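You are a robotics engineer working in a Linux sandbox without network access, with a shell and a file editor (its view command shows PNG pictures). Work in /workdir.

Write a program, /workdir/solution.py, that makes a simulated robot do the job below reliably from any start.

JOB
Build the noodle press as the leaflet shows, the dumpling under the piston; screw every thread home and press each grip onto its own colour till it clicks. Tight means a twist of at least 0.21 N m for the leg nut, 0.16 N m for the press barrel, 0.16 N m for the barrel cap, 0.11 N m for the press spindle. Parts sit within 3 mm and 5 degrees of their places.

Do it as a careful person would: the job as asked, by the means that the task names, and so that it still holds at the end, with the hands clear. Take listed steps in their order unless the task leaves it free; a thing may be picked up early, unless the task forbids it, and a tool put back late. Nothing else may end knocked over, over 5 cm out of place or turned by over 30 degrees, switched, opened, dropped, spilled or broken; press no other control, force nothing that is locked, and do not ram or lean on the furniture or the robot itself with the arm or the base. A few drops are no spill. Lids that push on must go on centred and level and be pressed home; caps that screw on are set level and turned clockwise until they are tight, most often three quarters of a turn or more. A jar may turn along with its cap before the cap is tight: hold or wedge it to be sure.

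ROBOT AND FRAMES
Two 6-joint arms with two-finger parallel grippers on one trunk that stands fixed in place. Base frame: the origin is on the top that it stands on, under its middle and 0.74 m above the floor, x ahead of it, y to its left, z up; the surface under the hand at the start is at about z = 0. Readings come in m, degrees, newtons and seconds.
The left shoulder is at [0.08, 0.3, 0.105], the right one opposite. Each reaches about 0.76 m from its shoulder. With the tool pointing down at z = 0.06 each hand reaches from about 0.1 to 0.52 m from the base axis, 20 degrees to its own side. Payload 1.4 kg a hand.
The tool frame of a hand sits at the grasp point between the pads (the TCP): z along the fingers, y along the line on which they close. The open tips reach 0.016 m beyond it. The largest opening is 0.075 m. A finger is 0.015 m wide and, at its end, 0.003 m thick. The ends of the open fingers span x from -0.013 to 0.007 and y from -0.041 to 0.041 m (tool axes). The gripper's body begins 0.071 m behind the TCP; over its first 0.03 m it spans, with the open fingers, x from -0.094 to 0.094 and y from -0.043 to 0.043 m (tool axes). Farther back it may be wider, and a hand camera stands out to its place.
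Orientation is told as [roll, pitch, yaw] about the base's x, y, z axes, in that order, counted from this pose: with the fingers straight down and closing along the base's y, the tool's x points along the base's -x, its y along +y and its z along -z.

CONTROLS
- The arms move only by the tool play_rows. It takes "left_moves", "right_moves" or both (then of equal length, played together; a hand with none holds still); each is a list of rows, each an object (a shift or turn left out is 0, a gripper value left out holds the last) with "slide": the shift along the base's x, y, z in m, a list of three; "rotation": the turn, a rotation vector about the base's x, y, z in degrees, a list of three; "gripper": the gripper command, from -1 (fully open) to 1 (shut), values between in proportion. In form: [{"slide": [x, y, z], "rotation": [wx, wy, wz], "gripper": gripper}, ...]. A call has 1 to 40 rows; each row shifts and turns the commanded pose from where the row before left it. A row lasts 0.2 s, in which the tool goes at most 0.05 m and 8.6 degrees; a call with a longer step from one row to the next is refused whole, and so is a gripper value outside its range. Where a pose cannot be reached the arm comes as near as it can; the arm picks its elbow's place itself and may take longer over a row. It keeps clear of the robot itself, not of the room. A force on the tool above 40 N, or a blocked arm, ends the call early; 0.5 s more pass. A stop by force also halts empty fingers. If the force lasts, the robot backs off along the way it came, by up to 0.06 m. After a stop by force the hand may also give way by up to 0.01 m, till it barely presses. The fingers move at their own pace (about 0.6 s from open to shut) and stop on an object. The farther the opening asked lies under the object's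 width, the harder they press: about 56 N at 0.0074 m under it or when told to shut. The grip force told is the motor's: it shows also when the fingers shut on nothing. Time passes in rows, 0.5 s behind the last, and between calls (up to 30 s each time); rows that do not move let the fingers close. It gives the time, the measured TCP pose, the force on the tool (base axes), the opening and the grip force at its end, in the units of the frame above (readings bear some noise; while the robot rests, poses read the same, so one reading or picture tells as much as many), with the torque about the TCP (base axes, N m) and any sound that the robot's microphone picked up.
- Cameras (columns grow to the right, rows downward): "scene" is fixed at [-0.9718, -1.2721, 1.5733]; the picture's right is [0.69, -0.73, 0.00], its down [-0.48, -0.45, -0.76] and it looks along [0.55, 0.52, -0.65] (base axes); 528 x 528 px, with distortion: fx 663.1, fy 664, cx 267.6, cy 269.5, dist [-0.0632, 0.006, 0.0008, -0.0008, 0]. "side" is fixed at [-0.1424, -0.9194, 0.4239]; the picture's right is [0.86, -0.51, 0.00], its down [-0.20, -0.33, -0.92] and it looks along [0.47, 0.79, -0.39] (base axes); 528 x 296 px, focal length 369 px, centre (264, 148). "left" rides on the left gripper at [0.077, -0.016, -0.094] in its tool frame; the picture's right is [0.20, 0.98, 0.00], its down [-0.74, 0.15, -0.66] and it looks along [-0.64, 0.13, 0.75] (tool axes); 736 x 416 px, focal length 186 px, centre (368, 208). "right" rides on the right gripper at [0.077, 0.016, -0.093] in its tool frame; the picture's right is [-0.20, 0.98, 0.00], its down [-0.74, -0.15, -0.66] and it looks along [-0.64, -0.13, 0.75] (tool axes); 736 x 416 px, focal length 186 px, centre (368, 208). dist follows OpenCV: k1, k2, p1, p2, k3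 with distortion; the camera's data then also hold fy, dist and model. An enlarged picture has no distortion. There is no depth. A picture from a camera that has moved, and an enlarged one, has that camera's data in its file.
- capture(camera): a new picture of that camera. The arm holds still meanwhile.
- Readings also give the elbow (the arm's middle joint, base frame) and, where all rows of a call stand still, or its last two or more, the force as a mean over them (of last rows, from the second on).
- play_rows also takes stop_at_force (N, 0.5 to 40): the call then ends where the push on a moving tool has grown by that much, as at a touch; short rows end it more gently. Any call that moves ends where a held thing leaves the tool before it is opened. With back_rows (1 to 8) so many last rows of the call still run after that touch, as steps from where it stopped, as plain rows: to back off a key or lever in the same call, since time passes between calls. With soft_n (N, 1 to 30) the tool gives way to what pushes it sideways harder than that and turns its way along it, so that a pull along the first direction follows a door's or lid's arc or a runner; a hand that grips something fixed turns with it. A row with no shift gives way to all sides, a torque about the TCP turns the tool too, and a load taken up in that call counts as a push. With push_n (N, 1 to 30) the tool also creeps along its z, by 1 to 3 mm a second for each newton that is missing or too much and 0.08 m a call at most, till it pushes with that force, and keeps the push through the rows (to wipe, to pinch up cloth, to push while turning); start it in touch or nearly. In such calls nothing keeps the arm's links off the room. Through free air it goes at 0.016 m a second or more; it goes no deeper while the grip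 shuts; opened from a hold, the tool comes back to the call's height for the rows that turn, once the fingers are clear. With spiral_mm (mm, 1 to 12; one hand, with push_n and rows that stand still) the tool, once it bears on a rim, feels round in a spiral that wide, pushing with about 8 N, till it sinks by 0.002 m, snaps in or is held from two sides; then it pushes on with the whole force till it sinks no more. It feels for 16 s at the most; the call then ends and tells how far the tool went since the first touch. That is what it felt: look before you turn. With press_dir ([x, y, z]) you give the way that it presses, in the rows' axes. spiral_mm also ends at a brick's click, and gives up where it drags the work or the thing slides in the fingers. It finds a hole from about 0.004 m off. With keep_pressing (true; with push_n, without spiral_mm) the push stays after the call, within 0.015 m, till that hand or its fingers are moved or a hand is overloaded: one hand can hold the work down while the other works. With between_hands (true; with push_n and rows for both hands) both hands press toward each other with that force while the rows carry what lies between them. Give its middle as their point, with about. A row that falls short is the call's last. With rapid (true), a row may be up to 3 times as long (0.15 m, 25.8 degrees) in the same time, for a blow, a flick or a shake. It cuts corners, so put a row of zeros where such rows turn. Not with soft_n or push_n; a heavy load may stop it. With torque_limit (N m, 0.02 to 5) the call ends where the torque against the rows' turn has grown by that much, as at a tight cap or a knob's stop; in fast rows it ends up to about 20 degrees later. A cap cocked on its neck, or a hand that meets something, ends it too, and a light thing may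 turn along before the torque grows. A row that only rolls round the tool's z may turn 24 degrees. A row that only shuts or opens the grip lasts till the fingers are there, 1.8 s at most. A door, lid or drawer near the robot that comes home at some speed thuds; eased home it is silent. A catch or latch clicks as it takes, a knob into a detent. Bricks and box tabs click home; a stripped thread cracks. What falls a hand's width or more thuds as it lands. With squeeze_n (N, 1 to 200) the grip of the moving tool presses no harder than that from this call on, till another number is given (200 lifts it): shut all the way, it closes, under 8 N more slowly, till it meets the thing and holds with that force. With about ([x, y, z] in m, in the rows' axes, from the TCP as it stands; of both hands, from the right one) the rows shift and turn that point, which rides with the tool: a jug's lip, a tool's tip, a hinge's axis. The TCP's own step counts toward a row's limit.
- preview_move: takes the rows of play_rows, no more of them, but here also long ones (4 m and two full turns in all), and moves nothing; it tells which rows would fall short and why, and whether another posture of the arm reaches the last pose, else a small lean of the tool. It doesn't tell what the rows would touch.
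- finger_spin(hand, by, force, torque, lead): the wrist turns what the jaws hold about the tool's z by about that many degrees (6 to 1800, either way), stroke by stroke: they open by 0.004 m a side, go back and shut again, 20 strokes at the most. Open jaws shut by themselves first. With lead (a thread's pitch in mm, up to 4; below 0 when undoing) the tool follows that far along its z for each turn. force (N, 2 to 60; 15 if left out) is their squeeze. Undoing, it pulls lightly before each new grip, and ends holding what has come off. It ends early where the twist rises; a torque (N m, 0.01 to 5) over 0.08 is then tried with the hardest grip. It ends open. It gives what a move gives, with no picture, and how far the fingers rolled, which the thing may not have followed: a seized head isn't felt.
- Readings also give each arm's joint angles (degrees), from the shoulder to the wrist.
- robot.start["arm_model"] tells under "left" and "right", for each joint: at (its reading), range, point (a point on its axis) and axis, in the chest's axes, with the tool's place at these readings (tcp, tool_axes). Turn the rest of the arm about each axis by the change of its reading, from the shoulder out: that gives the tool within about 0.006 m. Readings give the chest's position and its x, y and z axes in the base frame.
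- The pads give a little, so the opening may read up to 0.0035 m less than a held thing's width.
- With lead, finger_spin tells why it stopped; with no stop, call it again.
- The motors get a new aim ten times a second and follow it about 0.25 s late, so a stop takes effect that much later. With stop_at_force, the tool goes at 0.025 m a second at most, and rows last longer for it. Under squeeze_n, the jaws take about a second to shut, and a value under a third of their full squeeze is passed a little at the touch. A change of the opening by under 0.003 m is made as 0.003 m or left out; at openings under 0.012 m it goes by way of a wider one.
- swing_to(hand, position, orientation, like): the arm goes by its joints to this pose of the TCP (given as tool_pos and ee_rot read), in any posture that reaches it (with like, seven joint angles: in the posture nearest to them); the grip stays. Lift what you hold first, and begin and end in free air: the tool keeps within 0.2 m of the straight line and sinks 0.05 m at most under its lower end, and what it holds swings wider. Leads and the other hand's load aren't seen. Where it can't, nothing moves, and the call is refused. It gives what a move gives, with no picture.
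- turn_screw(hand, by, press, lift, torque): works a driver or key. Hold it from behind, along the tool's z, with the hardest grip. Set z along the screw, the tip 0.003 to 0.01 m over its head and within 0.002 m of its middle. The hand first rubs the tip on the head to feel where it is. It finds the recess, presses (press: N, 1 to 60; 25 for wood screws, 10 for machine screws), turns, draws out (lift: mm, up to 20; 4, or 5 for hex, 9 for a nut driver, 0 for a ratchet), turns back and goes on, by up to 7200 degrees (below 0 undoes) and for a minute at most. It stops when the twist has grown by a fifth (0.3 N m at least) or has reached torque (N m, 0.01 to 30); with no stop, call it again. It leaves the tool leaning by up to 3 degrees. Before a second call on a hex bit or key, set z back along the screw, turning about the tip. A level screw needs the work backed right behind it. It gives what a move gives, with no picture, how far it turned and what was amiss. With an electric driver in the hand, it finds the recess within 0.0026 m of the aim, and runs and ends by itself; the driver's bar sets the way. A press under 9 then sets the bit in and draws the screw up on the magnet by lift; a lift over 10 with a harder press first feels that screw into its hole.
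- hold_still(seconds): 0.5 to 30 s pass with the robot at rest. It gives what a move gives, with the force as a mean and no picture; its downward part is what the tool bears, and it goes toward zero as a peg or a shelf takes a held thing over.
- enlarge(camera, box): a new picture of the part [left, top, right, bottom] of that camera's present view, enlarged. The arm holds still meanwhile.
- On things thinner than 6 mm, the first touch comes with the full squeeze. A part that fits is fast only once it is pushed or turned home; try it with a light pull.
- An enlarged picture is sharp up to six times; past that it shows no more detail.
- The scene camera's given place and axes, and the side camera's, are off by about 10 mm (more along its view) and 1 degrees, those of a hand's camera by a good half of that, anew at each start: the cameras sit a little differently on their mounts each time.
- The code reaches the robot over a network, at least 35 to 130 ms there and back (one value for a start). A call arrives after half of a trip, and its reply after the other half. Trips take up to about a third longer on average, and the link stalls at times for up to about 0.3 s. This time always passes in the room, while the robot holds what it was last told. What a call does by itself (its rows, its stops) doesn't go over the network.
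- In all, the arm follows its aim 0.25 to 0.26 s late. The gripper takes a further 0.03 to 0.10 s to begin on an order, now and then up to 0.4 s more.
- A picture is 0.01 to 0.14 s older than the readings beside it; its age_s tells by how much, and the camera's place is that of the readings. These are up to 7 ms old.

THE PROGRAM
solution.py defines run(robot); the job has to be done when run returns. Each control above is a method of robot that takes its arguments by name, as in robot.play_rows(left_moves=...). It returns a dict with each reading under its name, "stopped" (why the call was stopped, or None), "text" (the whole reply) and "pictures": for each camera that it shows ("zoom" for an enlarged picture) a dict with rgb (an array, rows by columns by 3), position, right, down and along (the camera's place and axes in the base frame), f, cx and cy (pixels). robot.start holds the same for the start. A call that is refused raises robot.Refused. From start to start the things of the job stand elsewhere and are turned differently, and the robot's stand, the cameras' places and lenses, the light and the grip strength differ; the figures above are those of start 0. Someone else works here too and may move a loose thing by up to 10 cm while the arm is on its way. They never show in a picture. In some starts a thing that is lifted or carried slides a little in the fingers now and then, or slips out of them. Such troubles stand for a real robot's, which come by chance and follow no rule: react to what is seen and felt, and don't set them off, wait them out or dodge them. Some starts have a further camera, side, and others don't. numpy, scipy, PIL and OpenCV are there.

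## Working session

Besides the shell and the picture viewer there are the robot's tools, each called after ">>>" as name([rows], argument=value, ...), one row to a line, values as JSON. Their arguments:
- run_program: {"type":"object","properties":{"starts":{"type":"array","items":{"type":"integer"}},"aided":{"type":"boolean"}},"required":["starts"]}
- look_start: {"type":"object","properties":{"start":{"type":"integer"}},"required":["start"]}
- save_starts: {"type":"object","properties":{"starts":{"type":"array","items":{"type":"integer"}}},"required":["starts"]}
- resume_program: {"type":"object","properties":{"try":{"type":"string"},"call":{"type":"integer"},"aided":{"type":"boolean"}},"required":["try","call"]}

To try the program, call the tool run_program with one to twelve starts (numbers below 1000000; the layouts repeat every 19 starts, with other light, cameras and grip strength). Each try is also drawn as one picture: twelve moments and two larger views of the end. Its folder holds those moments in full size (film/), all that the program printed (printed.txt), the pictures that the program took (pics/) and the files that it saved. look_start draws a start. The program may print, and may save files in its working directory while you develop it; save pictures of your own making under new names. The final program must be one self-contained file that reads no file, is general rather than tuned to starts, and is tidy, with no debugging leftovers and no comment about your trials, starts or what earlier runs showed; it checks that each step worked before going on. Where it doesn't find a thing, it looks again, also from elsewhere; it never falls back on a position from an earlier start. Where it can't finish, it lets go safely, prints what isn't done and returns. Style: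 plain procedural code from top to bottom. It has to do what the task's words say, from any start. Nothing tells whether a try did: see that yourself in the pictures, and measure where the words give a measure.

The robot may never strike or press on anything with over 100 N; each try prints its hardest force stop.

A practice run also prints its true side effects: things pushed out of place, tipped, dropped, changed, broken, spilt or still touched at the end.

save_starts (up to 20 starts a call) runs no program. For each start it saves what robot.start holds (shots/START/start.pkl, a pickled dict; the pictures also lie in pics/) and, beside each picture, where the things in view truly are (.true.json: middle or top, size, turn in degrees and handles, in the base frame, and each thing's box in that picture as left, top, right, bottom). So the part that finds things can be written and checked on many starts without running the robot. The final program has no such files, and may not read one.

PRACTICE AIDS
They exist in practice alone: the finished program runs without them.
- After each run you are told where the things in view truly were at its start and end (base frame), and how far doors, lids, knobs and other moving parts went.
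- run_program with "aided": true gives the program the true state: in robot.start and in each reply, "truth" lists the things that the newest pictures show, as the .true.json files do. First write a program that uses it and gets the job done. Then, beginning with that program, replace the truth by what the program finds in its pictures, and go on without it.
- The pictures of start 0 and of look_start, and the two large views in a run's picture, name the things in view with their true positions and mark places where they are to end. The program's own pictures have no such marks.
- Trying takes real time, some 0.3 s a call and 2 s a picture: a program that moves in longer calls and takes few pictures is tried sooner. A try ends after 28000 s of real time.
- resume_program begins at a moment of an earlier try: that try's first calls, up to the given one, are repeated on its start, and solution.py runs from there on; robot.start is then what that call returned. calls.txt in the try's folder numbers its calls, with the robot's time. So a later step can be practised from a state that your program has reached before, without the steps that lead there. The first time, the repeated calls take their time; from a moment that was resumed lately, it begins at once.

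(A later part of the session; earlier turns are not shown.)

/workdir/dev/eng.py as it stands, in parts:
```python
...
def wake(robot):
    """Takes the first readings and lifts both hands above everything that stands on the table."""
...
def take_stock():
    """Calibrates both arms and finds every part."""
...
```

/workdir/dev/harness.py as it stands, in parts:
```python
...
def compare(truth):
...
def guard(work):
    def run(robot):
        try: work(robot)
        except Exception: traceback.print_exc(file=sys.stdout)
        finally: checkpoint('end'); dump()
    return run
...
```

```bash
cd /workdir && cat src/p5_motion.py src/p6_finding.py
```

```text
# ---------------------------------------------------------------- moving

TRAVEL_ROOM = 0.018
rig = {}


def read_tool(reply, side):
    axes = Rotation.from_euler("xyz", reply[side + "_ee_rot"], degrees=True).as_matrix()
    return pose(reply[side + "_tool_pos"] - ROOT[side], axes) @ DOWNWARD


def note_reading(reply):
    for side in SIDES:
        arms[side]["read"] = read_tool(reply, side)
        arms[side]["gap"] = reply[side + "_finger_gap"]
        arms[side]["force"] = np.array(reply[side + "_wrist_force"])
        note_joints(side, solve_chain(arms[side]["read"]))


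def order(control, **arguments):
    reply = getattr(rig["robot"], control)(**arguments)
    if "left_tool_pos" in reply:
        note_reading(reply)
    return reply


def held_by(side):
    return [name for name in parts if belief["parent"][name] == side]


def rows_through(side, tools, pace):
    """Rows along a fine path of read poses, at that share of the full speed, easing in and out."""
    tools = np.concatenate([arms[side]["command"][None], tools])
    steps = twist_of(inverse(tools[:-1]) @ tools[1:])
    efforts = np.r_[0, np.cumsum(np.maximum(length(steps[:, :3]) / 0.048, length(steps[:, 3:]) / (8.3 * DEG)) + 1e-9)]
    count = int(np.ceil(efforts[-1] / pace + (1 if efforts[-1] > 0.6 * pace else 0)))
    shares = np.r_[0.5, np.ones(count - 2), 0.5] if count > 1 else np.ones(1)
    marks = np.interp(np.cumsum(shares) / shares.sum() * efforts[-1], efforts, np.arange(len(tools)))
    rows, last = [], tools[0]
    for mark in marks:
        index = min(int(mark), len(steps) - 1)
        tool = tools[index] @ nudge((mark - index) * steps[index])
        rows.append({"slide": (tool[:3, 3] - last[:3, 3]).tolist(),
                     "rotation": (turn_vector(tool[:3, :3] @ last[:3, :3].T) / DEG).tolist()})
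        last = tool
    return rows


def play(side, joints, pace=1.0, rest=1, **options):
    """Sends the arm through these joint readings; tells why it was stopped, if it was."""
    tools = chain(np.atleast_2d(joints))[:, 6]
    if np.isnan(tools).any():
        return "out of reach"
    rows = rows_through(side, tools, pace) + [{"slide": [0, 0, 0]}] * rest
    for first in range(0, len(rows), 40):
        stopped = order("play_rows", **{side + "_moves": rows[first:first + 40]}, **options)["stopped"]
        if stopped:
            arms[side]["command"] = arms[side]["read"]
            return stopped
    arms[side]["command"] = tools[-1]
    return None


def slide_to(side, tool, pace=0.5, **options):
    """Takes the tool straight to a true pose."""
    return play(side, joints_for(side, between(where(side), tool, np.linspace(0, 1, 13)[1:])), pace, **options)


def set_gap(side, gap, **options):
    value = float(np.clip(1 - 2 * gap / WIDEST, -1, 1))
    return order("play_rows", **{side + "_moves": [{"gripper": value}]}, **options)


def clearance(side, joints, gap, load=None, skip=()):
    """The least distance between the arm, with a load of balls in its tool's frame, and anything else."""
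    reachable = joint_room(joints) > 0
    result = np.full(reachable.shape, -1.0)
    if not reachable.any():
        return result
    balls = arm_balls(side, joints[reachable], gap, links=(3, 2, 1))
    hand = len(hand_balls(gap))
    if load is not None:
        balls = np.concatenate([moved_balls(true_chain(side, joints[reachable])[:, 6], load), balls], axis=1)
        hand += len(load)
    centres, radii = balls[..., :3], balls[..., 3]
    wall = where("leaflet")[0, 3] + 0.19 if "leaflet" in parts else 0.45 + 0.55 * centres[..., 2]
    gaps = np.minimum(centres[..., 2] - rig["floor"], wall - centres[..., 0])
    for name, model in parts.items():
        if name not in skip and belief["parent"][name] != side:
            frame = where(name)
            near = length(centres - apply(frame, model["middle"])) < model["radius"] + radii + 0.035
            if near.any():
                gaps[near] = np.minimum(gaps[near], distance_to(model, apply(inverse(frame), centres[near])))
    other = arm_balls(OTHER[side], arms[OTHER[side]]["joints"], arms[OTHER[side]]["gap"])
    other = other[other[:, 3] > 0.004]
    for ball in other[(length(other[:, None, :3] - centres[:, ::8].reshape(-1, 3)) < 0.2).any(axis=1)]:
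        gaps = np.minimum(gaps, length(centres - ball[:3]) - ball[3] - 0.02)
    own = true_chain(side, joints[reachable])
    for link, link_balls in ((0, ARM_BALLS[0]), (1, ARM_BALLS[1][:3])):
        for ball in np.moveaxis(moved_balls(own[:, link], link_balls), 1, 0):
            gaps[:, :hand] = np.minimum(gaps[:, :hand], length(centres[:, :hand] - ball[:, None, :3]) - ball[:, 3:])
    result[reachable] = np.minimum((gaps - radii).min(axis=1), 0.035)
    return result


def load_balls(name, in_hand):
    samples = np.vstack(parts[name]["edges"])[::8, :3]
    points = apply(in_hand, np.vstack([parts[name]["corners"][::2], samples]))
    return np.c_[points, np.zeros(len(points))]


def load_of(side):
    return load_balls(held_by(side)[0], belief["value"][held_by(side)[0]]) if held_by(side) else None


def joint_line(first, last):
    return np.linspace(first, last, 2 + int(length((last - first) * [1, 1, 1, 0.6, 0.6, 0.4]) / 0.025))


def plan_way(side, goal):
    """Corners, in joint readings, of a free way to the goal; None where none is found."""
    start, gap, load = arms[side]["joints"], arms[side]["gap"], load_of(side)
    ends = np.array([start, goal])
    slack = clearance(side, np.clip(ends, JOINT_LOW + 1e-3, JOINT_HIGH - 1e-3), gap, load) - MM

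    def free(first, last):
        joints = np.clip(joint_line(first, last), JOINT_LOW + 1e-3, JOINT_HIGH - 1e-3)
        needed = np.minimum(TRAVEL_ROOM, (slack + 0.03 * length(joints[:, None] - ends)).min(axis=1))
        return all((clearance(side, joints[some], gap, load) >= needed[some]).all()
                   for some in (slice(None, None, 5), slice(None)))

    if free(start, goal):
        return [start, goal]
    vias = start + (goal - start) * chance.uniform(-0.1, 1.1, (500, 1))
    vias += (chance.normal(size=(500, 6)) * [0.25, 0.35, 0.35, 0.4, 0.3, 0.3] + [0, -0.3, -0.1, 0, 0, 0]) * chance.uniform(0.2, 1.5, (500, 1))
    vias = vias[(joint_room(vias) > 4 * DEG) & (clearance(side, vias, gap, load) > TRAVEL_ROOM + 0.005)]
    vias = vias[np.argsort(length(vias - start) + length(vias - goal))]
    from_start, to_goal = [], []
    for via in vias[:120]:
        leaves, arrives = free(start, via), free(via, goal)
        if leaves and arrives:
            return [start, via, goal]
        pairs = [(via, late) for late in to_goal] if leaves else [(early, via) for early in from_start] if arrives else []
        for early, late in pairs[:4]:
            if free(early, late):
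                return [start, early, late, goal]
        (from_start if leaves else to_goal if arrives else []).append(via)
    return None


def travel(side, goal):
    """Takes the arm around all known things to these joint readings; tells whether it arrived."""
    corners = plan_way(side, goal)
    if corners is None:
        return False
    for first, last in zip(corners, corners[1:]):
        if play(side, joint_line(first, last)[1:], 0.75 if held_by(side) else 1.0, rest=0):
            return False
    return length(arms[side]["joints"] - goal) < 6 * DEG


# ---------------------------------------------------------------- looking and finding

LOOSE_PARTS = ("base", "rack", "plate", "dish", "barrel", "cap", "die", "piston", "dumpling",
               "nut 1", "nut 2", "nut 3", "red grip", "green grip")
FIRST_LOOKS = ((38, 0.24, 0.21, 14, 0), (0, 0.24, 0.21, 14, 0), (60, 0.19, 0.17, 6, 15), (20, 0.33, 0.2, 16, 50))
WIDE = {"f": 186, "centre": np.array([367.5, 207.5]), "size": np.array([736, 416])}
LEAFLET_PLACES = np.stack(np.meshgrid(np.arange(0.42, 0.66, 0.008), np.arange(-0.5, 0.5, 0.008), 0), axis=-1).reshape(-1, 3)


def photograph(side):
    shot = order("capture", camera=side)["pictures"][side]
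    if "table" not in arms[side]:
        arms[side]["table"] = table_colour(side, shot)
    return prepare(side, shot)


def close_up(side, points, margin=1.25):
    """An enlarged picture that holds these world points; None where they are out of view."""
    seen = apply(inverse(where(side + " camera")), points)
    pixels = np.clip(pixels_of(WIDE, seen[seen[:, 2] > 0.02]), -40, WIDE["size"] + 40)
    if not inside(WIDE, pixels).any():
        return None
    low, high = pixels.min(axis=0), pixels.max(axis=0)
    half = WIDE["size"] / 2 * np.clip(margin * ((high - low) / WIDE["size"]).max(), 1 / 6, 0.9)
    centre = np.clip((low + high) / 2, half, WIDE["size"] - half)
    box = [int(value) for value in np.r_[centre - half, centre + half]]
    return prepare(side, order("enlarge", camera=side, box=box)["pictures"]["zoom"])


def corners_of(name):
    return apply(where(name), parts[name]["corners"])


def ground_under(side, f, centre, pixels, height=0.0):
    """Where the rays through these pixels meet a level plane; far away for those that don't."""
    camera = where(side + " camera")
    rays = np.concatenate([(pixels - centre) / f, np.ones(pixels.shape[:-1] + (1,))], axis=-1) @ camera[:3, :3].T
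    return camera[:3, 3] + rays * (camera[2, 3] - height) / np.maximum(-rays[..., 2:], 0.05)


def in_work_area(points):
    return (points[..., 0] > -0.1) & (points[..., 0] < 0.68) & (np.abs(points[..., 1]) < 0.8)


def coarse_pixels(rgb):
    rows, columns = np.mgrid[2:rgb.shape[0]:4, 2:rgb.shape[1]:4]
    return np.dstack([columns, rows])


def table_colour(side, shot):
    pixels = coarse_pixels(shot["rgb"]).reshape(-1, 2)
    ground = ground_under(side, shot["f"], np.array([shot["cx"], shot["cy"]]), pixels)
    colours = hues(shot["rgb"])[pixels[:, 1], pixels[:, 0]]
    colours = colours[(ground[:, 0] > 0.1) & (ground[:, 0] < 0.45) & (np.abs(ground[:, 1]) < 0.45)]
    return np.median(colours[colours[:, 2] > np.percentile(colours[:, 2], 90) - 0.6], axis=0)


def open_view(picture, skip=()):
    """The pixels that show neither the robot nor a known part."""
    side, pixels = picture["side"], coarse_pixels(picture["rgb"])
    ground = ground_under(side, picture["f"], picture["centre"], pixels.reshape(-1, 2), -0.002)
    eye = where(side + " camera")[:3, 3]
    covered = hidden_by_robot(side, eye, ground) | hidden_by_parts(eye, ground, skip)
    covered |= (np.abs(ground[:, 0] - 0.06) < 0.043) & (np.abs(np.abs(ground[:, 1]) - 0.3) < 0.108)
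    covered = cv2.resize(covered.reshape(pixels.shape[:2]).astype(np.uint8), picture["size"], interpolation=cv2.INTER_NEAREST)
    return cv2.dilate(covered, np.ones((5, 5))) == 0


def silhouette(model, frame, picture):
    mask = np.zeros(picture["size"][::-1], np.uint8)
    seen = inverse(where(picture["side"] + " camera")) @ frame
    for hull in model["hulls"]:
        pixels = np.clip(pixels_of(picture, apply(seen, hull)), -4000, 4000)
        cv2.fillConvexPoly(mask, cv2.convexHull((pixels * 4).astype(np.int32)), 1, shift=2)
    return mask


def resting_poses(name, fallen):
    """The ways in which a part can lie on a level top, with the middle of the part over the origin."""
    model = SHAPES[kind_of(name)]
    tips = [90] if "grip" in name else [0]
    if fallen and name not in ("base", "rack"):
        tips = [0, 180] if name in ("plate", "dish") else [90] if name == "spindle" else [0, 90, 180]
    poses = []
    for tip in tips:
        frame = spin(0, tip * DEG) @ pose(-model["middle"])
        frame = raised(-apply(frame, model["corners"])[:, 2].min()) @ frame
        period = 360 if tip == 90 else 360 / model["repeats"] if model["repeats"] else 1
        poses += [(tip, spin(2, yaw * DEG) @ frame) for yaw in np.arange(0, period, 15)]
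    return poses


def match_blob(name, picture, blob, view, fallen):
    """How well the part's outline can cover a blob of pixels, and the pose at which it does."""
    model, side = SHAPES[kind_of(name)], picture["side"]
    moments = cv2.moments(blob, True)
    middle = np.array([moments["m10"], moments["m01"]]) / moments["m00"]
    best = (0.0, None, 0)
    for tip, frame in resting_poses(name, fallen):
        height = apply(frame, model["middle"])[2]
        ground = ground_under(side, picture["f"], picture["centre"], middle, height)
        frame, overlap = pose(ground - height * UP) @ frame, 0.0
        for _ in range(3):
            drawn = silhouette(model, frame, picture) & view
            own = cv2.moments(drawn, True)
            if not 0.4 < own["m00"] / moments["m00"] < 3:
                break
            shared = cv2.countNonZero(drawn & blob)
            overlap = shared / (own["m00"] + moments["m00"] - shared)
            best = max(best, (overlap, frame, tip), key=lambda one: one[0])
            own_middle = np.array([own["m10"], own["m01"]]) / own["m00"]
            frame = pose(ground - ground_under(side, picture["f"], picture["centre"], own_middle, height)) @ frame
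    return best


def blobs_of(picture, colour, view):
    mask = picture["masks"]["warm" if colour == "red" else colour].astype(np.uint8) & view
    mask = cv2.morphologyEx(cv2.morphologyEx(mask, cv2.MORPH_CLOSE, np.ones((3, 3))), cv2.MORPH_OPEN, np.ones((3, 3)))
    for contour in cv2.findContours(mask, cv2.RETR_EXTERNAL, cv2.CHAIN_APPROX_SIMPLE)[0]:
        ground = ground_under(picture["side"], picture["f"], picture["centre"], contour[:, 0].mean(axis=0), 0.015)
        near = length(ground - where(picture["side"] + " camera")[:3, 3]) < 0.6
        if cv2.contourArea(contour) > 25 and near and in_work_area(ground) and ("leaflet" in parts or ground[0] < 0.44):
            blob = cv2.drawContours(np.zeros_like(mask), [contour], 0, 1, -1) & view
            if picture["masks"][colour][blob > 0].mean() > 0.4:
                yield blob


def try_part(name, frame, tip, picture, fallen):
    """Fits a part that is not yet known, starting at a guessed pose, and leaves the belief as it was."""
    before = belief["cover"].copy()
    add_part(name, frame, FIXED)
    sideways = 3 + 40 * parts[name]["radius"] + deviations_of(name, picture["side"] + " camera")[:3].max() / MM
    uneven = (6, 6) if fallen else (1.5, 5) if name == "dumpling" else (0.05, 0.05)
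    doubt(name, spread(sideways, *uneven, 7), frame[:3, :3].T)
    result = best_fit(name, picture, 2)
    result = result and result | {"name": name, "frame": frame, "loosened": belief["cover"]}
    del parts[name]
    belief["cover"] = before
    return result


def adopt(results):
    """Takes in the best of the tried parts if it matches well enough."""
    best = max(filter(None, results), key=lambda result: result["match"], default=None)
    if not best or best["match"] < 0.55 or best["extent"] < 250:
        return False
    add_part(best["name"], best["frame"], FIXED)
    belief["cover"] = best["loosened"]
    absorb(*best["update"])
    return True


def spot_parts(picture, wanted, fallen=False):
    """Looks for these parts by colour and outline, and takes in those that a close-up bears out."""
    side = picture["side"]
    for colour in ("dark", "brown", "red", "brass", "green", "pale"):
        missing = [name for name in wanted if name not in parts and SHAPES[kind_of(name)]["colour"] == colour]
        view = open_view(picture).astype(np.uint8) if missing else None
        for blob in blobs_of(picture, colour, view) if missing else ():
            names = {kind_of(name): name for name in missing[::-1] if name not in parts}.values()
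            guesses = [(name, *match_blob(name, picture, blob, view, fallen)) for name in names]
            guesses = [guess for guess in guesses if guess[1] > 0.45]
            if not guesses:
                continue
            name, _, frame, _ = max(guesses, key=lambda guess: guess[1])
            zoomed = close_up(side, apply(frame, SHAPES[kind_of(name)]["corners"]), 1.5) or picture
            results = []
            for name, _, frame, tip in guesses:
                middle = pose(apply(frame, SHAPES[kind_of(name)]["middle"]))
                for yaw in (0, np.pi) if tip == 90 or name == "rack" else (0,):
                    results.append(try_part(name, middle @ spin(2, yaw) @ inverse(middle) @ frame, tip, zoomed, fallen))
            adopt(results)


def vote_for_leaflet(picture):
    """The leaflet stands where a sheet of its size is full of lines and has bare surroundings."""
    across, up = np.meshgrid(np.linspace(-0.235, 0.235, 17), np.linspace(-0.07, 1.07, 11))
    on_sheet = ((np.abs(across) < 0.21) & (up > 0) & (up < 1)).ravel()
    sheet = np.dstack([np.where(up > 0, 0.157, 0.3) * up, across, 0.266 * np.maximum(up, 0)]).reshape(-1, 3)
    seen = apply(inverse(where(picture["side"] + " camera")), LEAFLET_PLACES[:, None] + sheet)
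    pixels = pixels_of(picture, seen)
    spots = spots_of(picture, pixels)
    busy = picture["distances"].min(axis=0)[spots] < 0.011 * picture["f"] / seen[..., 2]
    shown = inside(picture, pixels) & open_view(picture)[spots]
    rig["votes"] = rig.get("votes", 0) + (shown * np.where(on_sheet, busy - 0.5, 0.4 - 1.2 * busy)).sum(axis=1)


def place_leaflet():
    if "leaflet" not in parts and np.max(rig.get("votes", 0)) > 100:
        add_part("leaflet", pose(LEAFLET_PLACES[np.argmax(rig["votes"])]), spread(6, 1, 0.5, 1))


def fill_rack(picture):
    """Finds the legs and the spindle in the rack, whichever way round the rack and the spindle's bar stand."""
    if "rack" not in parts or "spindle" in parts or rig.get("rack filled"):
        return
    zoomed = close_up(picture["side"], np.vstack([corners_of("rack"), corners_of("rack") + 0.08 * UP]), 1.1) or picture
    rack = belief["value"]["rack"]
    guesses = [(way, way @ pose([0, RACK_SLOTS[3] * MM, 6 * MM]) @ bar)
               for way in rack @ spin(2, np.array([0, np.pi])) for bar in spin(2, np.array([0, np.pi]))]
    scores = [pin_colours(zoomed, spindle) for _, spindle in guesses]
    if max(scores) > 1.0:
        way, spindle = guesses[np.argmax(scores)]
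        believe("rack", way, spread(2, 0.05, 0.05, 1))
        add_part("spindle", inverse(way) @ spindle, spread(1, 0.2, 1, 2), "rack")
        for number, y in enumerate(RACK_SLOTS[:3], 1):
            add_part(f"leg {number}", pose([0, y * MM, 6 * MM]), spread(1, 0.2, 0.3, 2), "rack")
        rig["rack filled"] = True
        track_all(zoomed, ["rack"])


def pin_colours(picture, spindle):
    """From 0 to 2: how much red and green shows where a spindle at this pose has its red and its green pin."""
    total = 0.0
    for colour, x in PIN_X.items():
        seen = apply(inverse(where(picture["side"] + " camera")) @ spindle, np.array([(x, 0, z) for z in range(62, 78)]) * MM)
        pixels = pixels_of(picture, seen)
        off = cv2.distanceTransform((~picture["masks"][colour]).astype(np.uint8), cv2.DIST_L2, 3)[spots_of(picture, pixels)]
        total += np.mean(inside(picture, pixels) & (off < 4 * MM * picture["f"] / seen[:, 2]))
    return total


def look_round(side, wanted, fallen=False):
    """One wide picture: corrects the belief and looks for what is missing."""
    picture = photograph(side)
    for name, match in track_all(picture).items():
        if match is not None and belief["parent"][name] is None and name not in ("base", "rack", "leaflet"):
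            rig["misses"][name] = rig["misses"].get(name, 0) + 1 if match < 0.3 else 0
            if rig["misses"][name] > 1:
                del parts[name], rig["misses"][name]
    if "leaflet" not in parts:
        vote_for_leaflet(picture)
        place_leaflet()
    spot_parts(picture, wanted, fallen)
    fill_rack(picture)
    return picture


def posture(side, swing, reach, height, tilt, roll):
    """Joint readings for a tool swung inward, reaching out, tilted outward and rolled inward by so much."""
    inward = -DEG if side == "left" else DEG
    tool = pose(ROOT[side] * [1, 1, 0]) @ spin(2, swing * inward) @ pose([reach, 0, height])
    return joints_for(side, tool @ spin(1, -tilt * DEG) @ spin(2, roll * inward) @ DOWNWARD)


def park(side):
    """Swings an arm out of the other's way."""
    home = posture(side, -60, 0.22, 0.24, 22, 0)
    return length(arms[side]["joints"] - home) < 6 * DEG or travel(side, home)


def viewpoints(side, target, distances, elevations=(35, 85)):
    """Joint readings, with room around the arm, at which its camera sees the target clear of its fingers."""
    def some(low, high):
        return chance.uniform(low, high, 5000)

    eyes = pose(target) @ spin(2, some(-np.pi, np.pi)) @ spin(1, (90 - some(*elevations)) * DEG) @ raised(some(*distances))
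    cameras = eyes @ DOWNWARD @ spin(2, some(-np.pi, np.pi)) @ spin(0, -some(14, 28) * DEG) @ spin(1, some(-20, 20) * DEG)
    joints = joints_for(side, cameras @ inverse(belief["value"][side + " camera"]))
    joints = joints[joint_room(joints) > 4 * DEG][:300]
    return joints[clearance(side, joints, arms[side]["gap"], load_of(side)) > TRAVEL_ROOM + 0.007]


def glimpse_base(side):
    """Takes the base for the dark blob that fits it best, as a rough first guess."""
    picture = photograph(side)
    view = open_view(picture).astype(np.uint8)
    guesses = [match_blob("base", picture, blob, view, False)[:2] for blob in blobs_of(picture, "dark", view)
               if blob.sum() > 1500]
    overlap, frame = max(guesses, key=lambda guess: guess[0], default=(0, None))
    return frame if overlap > 0.6 else None


def find_base():
    """Looks about until it has the base in a close view, and tells which arm saw it."""
    for view in FIRST_LOOKS:
        for side in SIDES:
            park(OTHER[side])
            rough = glimpse_base(side) if travel(side, posture(side, *view)) else None
            if rough is None:
                continue
            side = "left" if rough[1, 3] > 0 else "right"
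            park(OTHER[side])
            choices = viewpoints(side, rough[:3, 3], (0.24, 0.32), (50, 85))
            if not len(choices) or not travel(side, choices[np.argmin(length(choices[:, 4:]))]):
                continue
            rough = glimpse_base(side)
            if rough is not None:
                picture = close_up(side, apply(rough, SHAPES["base"]["corners"]), 1.3)
                results = [try_part("base", rough @ spin(2, yaw * DEG), 0, picture, False) for yaw in range(0, 120, 12)]
                if adopt(results):
                    return side
    raise RuntimeError("the base was not found")


def calibrate(side):
    """Learns an arm's errors by looking at the base from postures that differ as much as they can."""
    park(OTHER[side])
    choices = np.vstack([viewpoints(side, middle_of("base"), (0.2, 0.42), (30, 85)) for _ in range(2)])
    choices = choices[(np.abs(choices[:, 4]) < 45 * DEG) & (np.abs(choices[:, 5]) < 95 * DEG)]
    seen = []
    for number in range(8):
        if not len(choices):
            break
        if number:
            apart = length(choices[:, None] - np.array(seen)).min(axis=1)
            index = np.argmin(np.abs(apart - 0.3 * number))
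        else:
            index = np.argmin(length(choices - arms[side]["joints"]) if "table" in arms[side] else length(choices[:, 4:]))
        seen.append(choices[index])
        if travel(side, choices[index]):
            wide = photograph(side)
            zoomed = close_up(side, corners_of("base"), 1.2) or wide
            for picture in (wide, zoomed):
                if number == 0:
                    doubt_arm(side)
                    doubt("base", spread(40, 0, 0, 4) * (not arms[OTHER[side]].get("calibrated")))
                track("base", picture)
            vote_for_leaflet(wide)
    arms[side]["calibrated"] = True


def well_seen(side, joints, cells):
    """Which places on the table the camera sees near, steeply and clear of the fingers at these joint readings."""
    cameras = true_chain(side, joints)[..., 6, :, :] @ belief["value"][side + " camera"]
    seen = apply(inverse(cameras), cells)
    pixels = pixels_of(WIDE, seen)
    clear = inside(WIDE, pixels, 25) & (pixels[..., 1] < 165 + 0.5 * np.maximum(np.abs(pixels[..., 0] - 368) - 110, 0))
    return clear * np.clip((cameras[..., 2:3, 3] / length(seen) - 0.45) / 0.25, 0, 1)


def explore(wanted, centre, reach, fallen=False):
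    """Looks over the table, first within that reach of the centre, till all the wanted parts are found."""
    cells = np.stack(np.meshgrid(np.arange(-0.04, 0.66, 0.04), np.arange(-0.76, 0.78, 0.04), 0), axis=-1).reshape(-1, 3)
    worth = 1 / (1 + (length(cells - centre) / reach) ** 6)
    if "leaflet" in parts:
        worth *= distance_to(parts["leaflet"], apply(inverse(where("leaflet")), cells + 0.01 * UP)) > 0
    side = "left" if centre[1] > 0 else "right"
    for _ in range(40):
        if all(name in parts for name in wanted):
            return True
        crowd = (length(cells[:, None] - cells) < 0.12) @ worth * chance.uniform(0.7, 1, len(cells))
        target = cells[np.argmax(crowd * worth * np.where((cells[:, 1] > 0) == (side == "left"), 2, 1))]
        if abs(target[1]) > 0.06 or chance.random() < 0.3:
            side = "left" if target[1] > 0 else "right"
        park(OTHER[side])
        choices = viewpoints(side, target, (0.2, 0.4), (40, 88))
        if len(choices):
            gains = well_seen(side, choices, cells) @ worth / (1 + 0.3 * length(choices - arms[side]["joints"]))
            if travel(side, choices[np.argmax(gains)]):
                look_round(side, [name for name in wanted if fallen or name in LOOSE_PARTS], fallen)
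                eye = where(side + " camera")[:3, 3]
                worth *= 1 - 0.8 * well_seen(side, arms[side]["joints"], cells) * ~hidden_by_parts(eye, cells)
        worth[length(cells - target) < 0.06] *= 0.5
    return all(name in parts for name in wanted)


def wake(robot):
    """Takes the first readings and lifts both hands above everything that stands on the table."""
    rig.update(robot=robot, floor=0.1, misses={})
    for side in SIDES:
        doubt_arm(side)
    note_reading(robot.start)
    add_part("pole", pose(), FIXED)
    for side in SIDES:
        arms[side]["command"] = arms[side]["read"]
        swing = arms[side]["joints"][0] / DEG * (-1 if side == "left" else 1)
        play(side, joint_line(arms[side]["joints"], posture(side, swing, 0.3, 0.2, 15, 0))[1:])


def take_stock():
    """Calibrates both arms and finds every part."""
    side = find_base()
    calibrate(side)
    calibrate(OTHER[side])
    place_leaflet()
    explore(LOOSE_PARTS + ("spindle",), middle_of("base") + [0.05, 0, 0], 0.45)
    rig["floor"] = 0.0
```

```bash
cd /workdir && cat src/p7_handling.py dev/harness.py dev/dbg.py dev/build.py solution.py dev/t8.py; ls runs pics
```

```text
# ---------------------------------------------------------------- taking and setting down

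PAD = np.array([0, 0, 9 * MM])
OPENING = 14 * MM
GRASPS = {  # pads' place (x, y) and heights on the part, width, directions, side tilt, dislike
    "dish": [((0, 50), (19,), 2, (0,), -33, 0)],
    "leg": [((0, 0), (52, 60), 14, (0,), 0, 0)],
    "plate": [((0, 0), (18.5, 21), 62, range(0, 120, 15), 0, 0), ((0, 52), (9, 11), 26, (90, 270), 0, 1)],
    "nut": [((0, 0), (9, 10.5, 12), 27, (0,), 0, 0)],
    "die": [((0, 0), (15, 17), 54, (0,), 0, 0)],
    "barrel": [((0, 0), (52, 64), 55, (0,), 0, 0)],
    "dumpling": [((0, 0), (24, 27), 42, (0,), 0, 0)],
    "piston": [((0, 0), (23,), 16, (0,), 0, 0)],
    "cap": [((0, 0), (22, 24), 31, (0,), 0, 0)],
    "spindle": [((0, 0), (56,), 16, (0, 180), 0, 0)],
    "red grip": [((0, 0), (17,), 20.4, (0,), 0, 0)],
    "green grip": [((0, 0), (17,), 20.4, (0,), 0, 0)],
}


def grasps_of(name):
    """The tool's poses in the part's frame, the widths between the pads, and how little each is liked."""
    tools, widths, dislikes = [], [], []
    tilts = np.arange(30, 110, 7.5) if "grip" in name else np.arange(-30, 70, 7.5)
    for place, heights, width, yaws, side_tilt, dislike in GRASPS[kind_of(name)]:
        for rank, height in enumerate(heights):
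            for yaw in yaws:
                tools.append(pose(np.array([*place, height]) * MM) @ spin(2, yaw * DEG) @ spin(0, side_tilt * DEG)
                             @ spin(1, -tilts * DEG) @ DOWNWARD @ pose(-PAD))
                widths.append(np.full(len(tilts), width * MM))
                dislikes.append(dislike + 0.3 * rank + np.abs(tilts - (60 if "grip" in name else 0)) / 60)
    return np.concatenate(tools), np.concatenate(widths), np.concatenate(dislikes)


def likenesses(name, step=15):
    """The turns about its z that leave a part as it was."""
    repeats = SHAPES[kind_of(name)]["repeats"]
    return spin(2, np.arange(0, 360, 360 / repeats if repeats else step) * DEG)


def strain(side, tools):
    """How awkward tool poses are for an arm; infinite where it can't take them."""
    joints = joints_for(side, tools)
    room, reach = joint_room(joints), length(tools[..., :2, 3] - ROOT[side][:2])
    cost = np.exp(-np.maximum(room, 0) / (8 * DEG)) + 0.25 * joints[..., 5] ** 2 + 0.8 * joints[..., 4] ** 2
    return np.where(room > 1.5 * DEG, cost + (np.maximum(reach - 0.35, 0) / 0.12) ** 2, np.inf)


def drawn_back(tools, distance):
    return tools @ raised(-distance)


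def back_off_distance(name, grasp):
    """How far the open hand has to go back along its fingers to be clear of the part."""
    return np.clip(0.028 - apply(inverse(grasp), parts[name]["corners"])[:, 2].min(), 0.035, 0.07)


def path_cost(side, tools):
    """The strain of the worst of the poses along the first axis."""
    return strain(side, tools).max(axis=0)


def has_room(side, tools, gap, load=None, skip=(), least=0.7 * MM):
    return clearance(side, joints_for(side, tools), gap, load, skip).min() > least


def open_gap(width):
    return min(width + OPENING, WIDEST)


def lift_of(name):
    return 0.04 if belief["parent"][name] else 0.025


def pick_poses(name, tools):
    return np.array([tools, drawn_back(tools, 0.025), drawn_back(tools, 0.05), raised(lift_of(name)) @ tools])


def place_poses(tools, frames, rise, sweep):
    swept = [frames @ spin(2, -share * sweep) @ inverse(frames) @ tools for share in (0.5, 1)]
    return np.array([tools, drawn_back(tools, 0.02), drawn_back(tools, 0.04), raised(rise) @ tools] + swept * (sweep > 0))


def plan_move(name, goals, rise, sweep=0.0, sides=SIDES):
    """The cheapest arm and grasp, as a tool pose in the part's frame, that takes the part to one of the goals."""
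    grasps, widths, dislikes = grasps_of(name)
    turned_grasps = likenesses(name)[None] @ grasps[:, None]
    picks = pick_poses(name, where(name) @ turned_grasps)
    places = place_poses(goals[None] @ grasps[:, None], goals[None], rise, sweep)
    best = None
    for side in sides:
        pick_costs, place_costs = 0.5 * path_cost(side, picks), path_cost(side, places)
        checked = set()
        for _ in range(150):
            totals = pick_costs.min(axis=1) + place_costs.min(axis=1) + dislikes
            grasp = np.argmin(totals)
            if not totals[grasp] < (best["cost"] if best else np.inf):
                break
            pick, place, gap = pick_costs[grasp].argmin(), place_costs[grasp].argmin(), open_gap(widths[grasp])
            if (grasp, pick) not in checked and not has_room(side, picks[:3, grasp, pick], gap):
                pick_costs[grasp, pick] = np.inf
                continue
            checked.add((grasp, pick))
            if not has_room(side, places[:, grasp, place], gap, skip=[name]):
                place_costs[grasp, place] = np.inf
                continue
            best = {"side": side, "grasp": turned_grasps[grasp, pick], "width": widths[grasp], "cost": totals[grasp]}
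            break
    return best


def settle(side, tool, near=0.3 * MM):
    """Brings the tool to a true pose close by, making up for the joints' friction."""
    for _ in range(3):
        miss = twist_of(inverse(where(side)) @ tool)
        if length(miss[:3]) < near and length(miss[3:]) < near / 0.08:
            return
        wanted = chain(joints_for(side, tool))[6]
        play(side, solve_chain(wanted @ inverse(arms[side]["read"]) @ arms[side]["command"]), 0.5, rest=1)


def inspect(side, *names, around=None):
    """Fits the named parts, and others that show, in a close-up; tells how well the named ones matched."""
    picture = close_up(side, np.vstack([corners_of(name) for name in names]) if around is None else around, 1.5)
    matches = track_all(picture, names) if picture else {}
    return [matches.get(name) or 0.0 for name in names]


def grip_part(side, name, plan):
    """Shuts the hand on the part and tells whether the part is between the pads."""
    set_gap(side, 0, squeeze_n=3.5 if name == "dumpling" else 200)
    if abs(arms[side]["gap"] - plan["width"] + 1.5 * MM) > 4 * MM:
        return False
    doubt(name, np.array([0.5 * MM, 2 * MM, 0.5 * MM, 1.5 * DEG, 1 * DEG, 2 * DEG]), plan["grasp"][:3, :3])
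    attach(name, side)
    return True


def take(name, plan):
    """Picks the part up as planned; tells whether the hand holds it."""
    side, grasp = plan["side"], plan["grasp"]
    back = back_off_distance(name, grasp)
    park(OTHER[side])
    set_gap(side, open_gap(plan["width"]), squeeze_n=200)
    while strain(side, drawn_back(where(name) @ grasp, back)) == np.inf:
        back -= 0.005
    if not travel(side, joints_for(side, drawn_back(where(name) @ grasp, back))):
        return False
    look_round(side, LOOSE_PARTS)
    if name not in parts or inspect(side, name)[0] < 0.4:
        return False
    settle(side, drawn_back(where(name) @ grasp, back), 1 * MM)
    if slide_to(side, drawn_back(where(name) @ grasp, 0.008), 0.4):
        return False
    inspect(side, name)
    slide_to(side, where(name) @ grasp, 0.3)
    settle(side, where(name) @ grasp, 0.6 * MM)
    lift = lift_of(name)
    if not grip_part(side, name, plan):
        return False
    inspect(side, name)
    slide_to(side, raised(lift) @ where(side), 0.3)
    doubt(name, spread(0.3, 0.3, 0.7, 0.7))
    return inspect(side, name)[0] > 0.35


def hover(side, name, goals, rise, sweep=0.0):
    """Carries the held part to that height over the best of the goals and tells which."""
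    tools = goals @ inverse(belief["value"][name])
    places = place_poses(tools, goals, rise, sweep)
    costs = path_cost(side, places)
    for index in np.argsort(costs):
        if costs[index] < np.inf and has_room(side, places[:, index], arms[side]["gap"] + 0.008, least=0):
            return index if travel(side, joints_for(side, places[3, index])) else None
    return None


def tool_for(name, frame):
    """The tool's pose that puts the held part at this one."""
    return frame @ inverse(belief["value"][name])


def miss_of(name, frame):
    """What the part lacks of being at this pose, along and about the pose's axes."""
    return twist_of(inverse(frame) @ where(name))


def line_up(side, name, holder, seat, height):
    """Holds the part that high over its seat, given in the holder's frame, judging by close-ups of both."""
    for _ in range(4):
        target = where(holder) @ seat
        around = np.vstack([corners_of(name), apply(target, parts[name]["corners"])])
        matches = inspect(side, holder, name, around=around)
        target = where(holder) @ seat @ raised(height)
        miss = miss_of(name, target)
        if length(miss[:2]) < 0.3 * MM and abs(miss[2]) < 1 * MM and length(miss[3:]) < 0.5 * DEG:
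            break
        settle(side, tool_for(name, target), 0.2 * MM)
    return min(matches)


def let_go(side, name, holder):
    """Opens the hand and draws it back; the part stays with the holder, or on the table."""
    back = back_off_distance(name, inverse(belief["value"][name]))
    attach(name, holder)
    set_gap(side, min(arms[side]["gap"] + 0.012, WIDEST), squeeze_n=200)
    while back > 0.01 and strain(side, drawn_back(where(side), back)) == np.inf:
        back -= 0.005
    slide_to(side, drawn_back(where(side), back), 0.5)
import sys, time, pickle, traceback, os
from dbg import *
import eng
H={'n':0,'log':[],'truth':{},'t0':time.time(),'verbose':False,'last':None}
_order=eng.order
def order(control,**kw):
    t=time.time()
    H['n']+=1
    r=_order(control,**kw); H['wait']=H.get('wait',0)+time.time()-t
    if r.get('truth'): H['truth']=r['truth']
    d={k:v for k,v in r.items() if k not in('pictures',)}
    d['pictures']={c:{a:b for a,b in p.items() if a!='rgb'} for c,p in r.get('pictures',{}).items()}
    H['log'].append((H['n'],control,kw,d))
    if 'left_tool_pos' in r: H['last']=r
    if r.get('stopped'): print('   [%d] stopped: %s'%(H['n'],r['stopped']))
    return r
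eng.order=order
def state(): return dict(belief=belief,parts=list(parts),arms=arms,rig={k:v for k,v in rig.items() if k!='robot'},n=H['n'])
def checkpoint(label):
    pickle.dump(state(),open('ck_%d.pkl'%H['n'],'wb'))
    print('== [%d] %s  sim %.0f real %.0f (waiting %.0f)'%(H['n'],label,H['last']['t'] if H['last'] else 0,time.time()-H['t0'],H.get('wait',0)))
def restore(run,n,robot=None):
    import glob
    s=pickle.load(open(glob.glob(f'/workdir/runs/{run}*/ck_{n}.pkl')[0],'rb'))
    belief.update(s['belief']); parts.clear(); parts.update({k:SHAPES[kind_of(k)] for k in s['parts']})
    for k in SIDES: arms[k].clear(); arms[k].update(s['arms'][k])
    rig.update(s['rig']); rig['robot']=robot; H['n']=s['n']
def dump(): pickle.dump(H['log'],open('log.pkl','wb'))
def gauge(tr):
    """world <- truth transform from matched parts"""
    A=[];B=[]
    for n in('base','dish','plate','barrel','cap','spindle','die','piston'):
        if n in parts and n in tr: A.append(tr[n][:2,3]); B.append(where(n)[:2,3])
    A=np.array(A);B=np.array(B)
    k=length(A-B-(A-B)[0])<.04; A=A[k];B=B[k]
    a=A-A.mean(0);b=B-B.mean(0); ang=np.arctan2((a[:,0]*b[:,1]-a[:,1]*b[:,0]).sum(),(a*b).sum()+1e-9)
    return pose([*B.mean(0),0])@spin(2,ang)@pose([*-A.mean(0),0])
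def compare(truth):
    tr=truth_poses(truth); G=gauge(tr); print('  gauge',mmdeg(twist_of(G))[[0,1,5]],end=' '); errs=[]
    for n,T in tr.items():
        c=[m for m in parts if kind_of(m)==kind_of(n)]; T=G@T
        if not c: continue
        ax=SHAPES[kind_of(n)]['middle']*[0,0,1]; mid=apply(T,ax); m=min(c,key=lambda m:length(apply(where(m),ax)-mid)); d=(apply(where(m),ax)-mid)/MM
        if length(d)>4: print('OFF',n,d.round(0),end='; ')
        else: errs.append(length(d))
    print('median %.1f'%np.median(errs),'missing:',[n for n in LOOSE_PARTS+('leaflet','spindle') if n not in parts])
def guard(work):
    def run(robot):
        try: work(robot)
        except Exception: traceback.print_exc(file=sys.stdout)
        finally: checkpoint('end'); dump()
    return run
def save(pic,name,**kw): cv2.imwrite(name+'.png',overlay(pic,**kw)[:,:,::-1])
import pickle, numpy as np, cv2
import eng
from eng import *
NAMES={'press base':'base','noodle dish':'dish','press leg':'leg','press top plate':'plate','noodle die':'die','rice dumpling':'dumpling','press piston':'piston','leg nut':'nut','press barrel':'barrel','barrel cap':'cap','press spindle':'spindle','red spindle grip':'red grip','green spindle grip':'green grip'}
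def truth_poses(truth):
    out={}
    for t in truth:
        if t['name'] not in NAMES: continue
        k=NAMES[t['name']]; R=spin(2,t['yaw']*DEG); c=np.array(t['centre'],float)
        if 'grip' in k and t['tilt']>45: T=pose([c[0],c[1],0.0102])@R@spin(1,90*DEG)@raised(-0.014)
        else: T=pose([c[0],c[1],max(t['foot_top_z'][0],0)])@R
        if k=='plate': T=T@pose([0,-0.02,0])
        if k in('leg','nut'): k+=' %d'%(1+sum(n.startswith(k) for n in out))
        out[k]=T
    return out
def read_q(reply,side):
    ax=Rotation.from_euler("xyz",reply[side+"_ee_rot"],degrees=True).as_matrix()
    return solve_chain(pose(np.array(reply[side+"_tool_pos"])-ROOT[side],ax)@DOWNWARD)
def overlay(pic,names=None,gain=1.3,scale=1):
    im=cv2.convertScaleAbs(pic['rgb'],alpha=gain); im=cv2.resize(im,None,fx=scale,fy=scale,interpolation=cv2.INTER_CUBIC)
    C=inverse(where(pic['side']+' camera'))
    for n in names or parts:
        if not parts[n]['edges']: continue
        s,_=visible_edges(n,pic)
        if not len(s): continue
        u=(pixels_of(pic,apply(C@where(n),s[:,:3]))+.5)*scale-.5
        for p in u: cv2.circle(im,(int(p[0]*16),int(p[1]*16)),10,(0,255,255),-1,cv2.LINE_AA,4)
    return im
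def sheet(ims,cols,path='/workdir/pics/a.png',size=None):
    if size: ims=[cv2.resize(i,size,interpolation=cv2.INTER_AREA) for i in ims]
    h=max(i.shape[0] for i in ims); w=max(i.shape[1] for i in ims); rows=-(-len(ims)//cols)
    W=np.zeros((rows*h,cols*w,3),np.uint8)
    for k,i in enumerate(ims): W[k//cols*h:k//cols*h+i.shape[0],k%cols*w:k%cols*w+i.shape[1]]=i
    cv2.imwrite(path,W[:,:,::-1])
def mmdeg(t): return np.round(np.r_[t[:3]/MM,t[3:]/DEG],2)
np.set_printoptions(suppress=True,linewidth=200,precision=3)
import glob, sys
src=''.join(open(f).read() for f in sorted(glob.glob('/workdir/src/p*.py')))
open('/workdir/dev/eng.py','w').write(src)
if 'final' in sys.argv: open('/workdir/solution.py','w').write(src)
print(src.count('\n'),'lines')
import sys; sys.path.insert(0,'/workdir/dev')
from harness import *
_pl=eng.place_leaflet
def pl():
    if 'leaflet' not in parts: print('votes',rig['votes'].max(),LEAFLET_PLACES[rig['votes'].argmax()]); checkpoint('cal')
    _pl()
eng.place_leaflet=pl
def work(robot):
    wake(robot)
    take_stock()
    compare(robot.start['truth'])
run=guard(work)
from harness import *
restore('010_start0',125)
believe('dumpling',pose([.476,.151,0]),spread(2,1,3,1))
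for s in SIDES: note_joints(s,posture(s,-60,.22,.24,22,0))
B=where('base')
def sock(i,z): return B@spin(2,LEG_ANGLES[i])@pose([.08,0,z])
for n,g,rise,sw in [('dish',B@raised(.014),.03,0)]+[('leg %d'%(i+1),sock(i,.014),.035,0) for i in range(3)]+[('plate',B@raised(.0844),.04,0)]+[('nut %d'%(i+1),sock(i,.0944),.03,1.5) for i in range(3)]+[('die',B@raised(.097),.02,0),('barrel',B@raised(.0944),.02,1.5),('dumpling',B@raised(.16),.03,0),('piston',B@raised(.165),.03,0),('cap',B@raised(.165),.02,1.2),('spindle',B@raised(.18),.025,1),('red grip',B@pose([-.042,0,.235]),.03,0),('green grip',B@pose([.042,0,.235]),.03,0)]:
    t=time.time(); L=likenesses(n) if n!='spindle' else likenesses('nut'); p=plan_move(n,g@L,rise,sw)
    print(n,where(n)[:2,3],'%.2fs'%(time.time()-t),p and (p['side'],round(p['cost'],2),np.round(lean(p['grasp']@DOWNWARD)/DEG),p['width']))
pics:
a.png
all1.png
all2.png
b.png
leaf.png

runs:
002_start0
003_start11
004_start0
005_start0
006_start0
007_start0
008_start0
008_start1
008_start8
009_start1
009_start8
010_start0
010_start1
010_start8
```

View /workdir/pics/leaf.png

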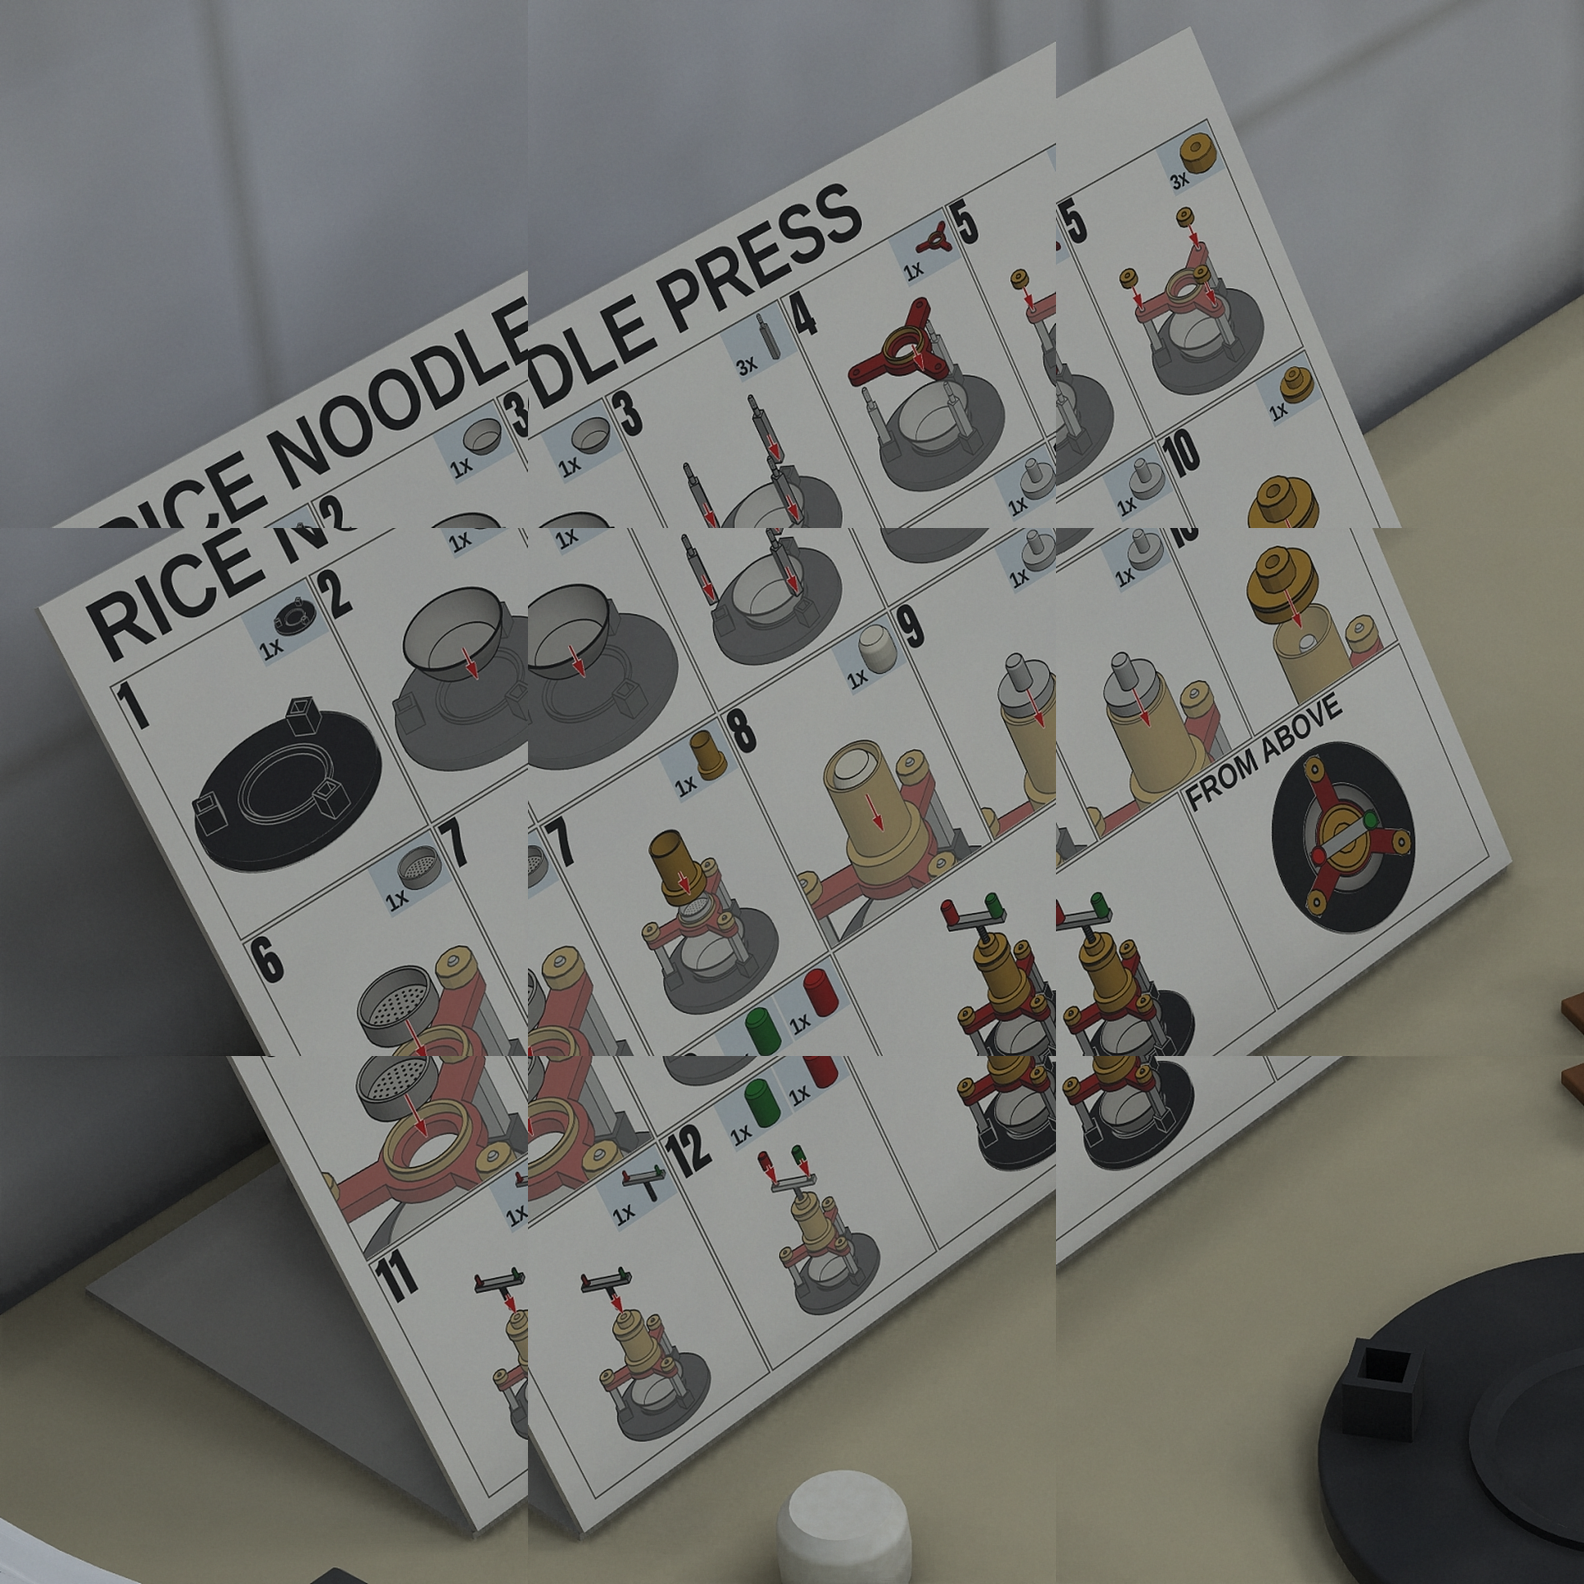

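View /workdir/start0/pics/000_side.png

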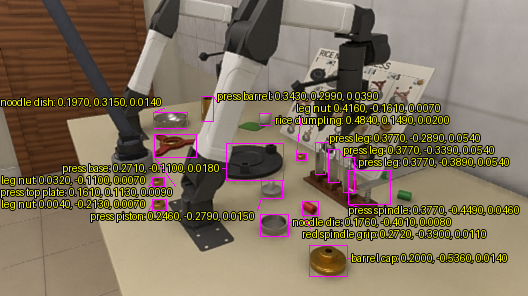

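```bash
cd /workdir && df -h . | tail -1 && python dev/build.py && cat > solution.py <<'E'
import sys; sys.path.insert(0,'/workdir/dev')
from harness import *
def work(robot):
    wake(robot)
    take_stock()
    compare(robot.start['truth'])
run=guard(work)
E
```

```text
/dev/vda        252G  1.9G   80G   3% /
1507 lines
```

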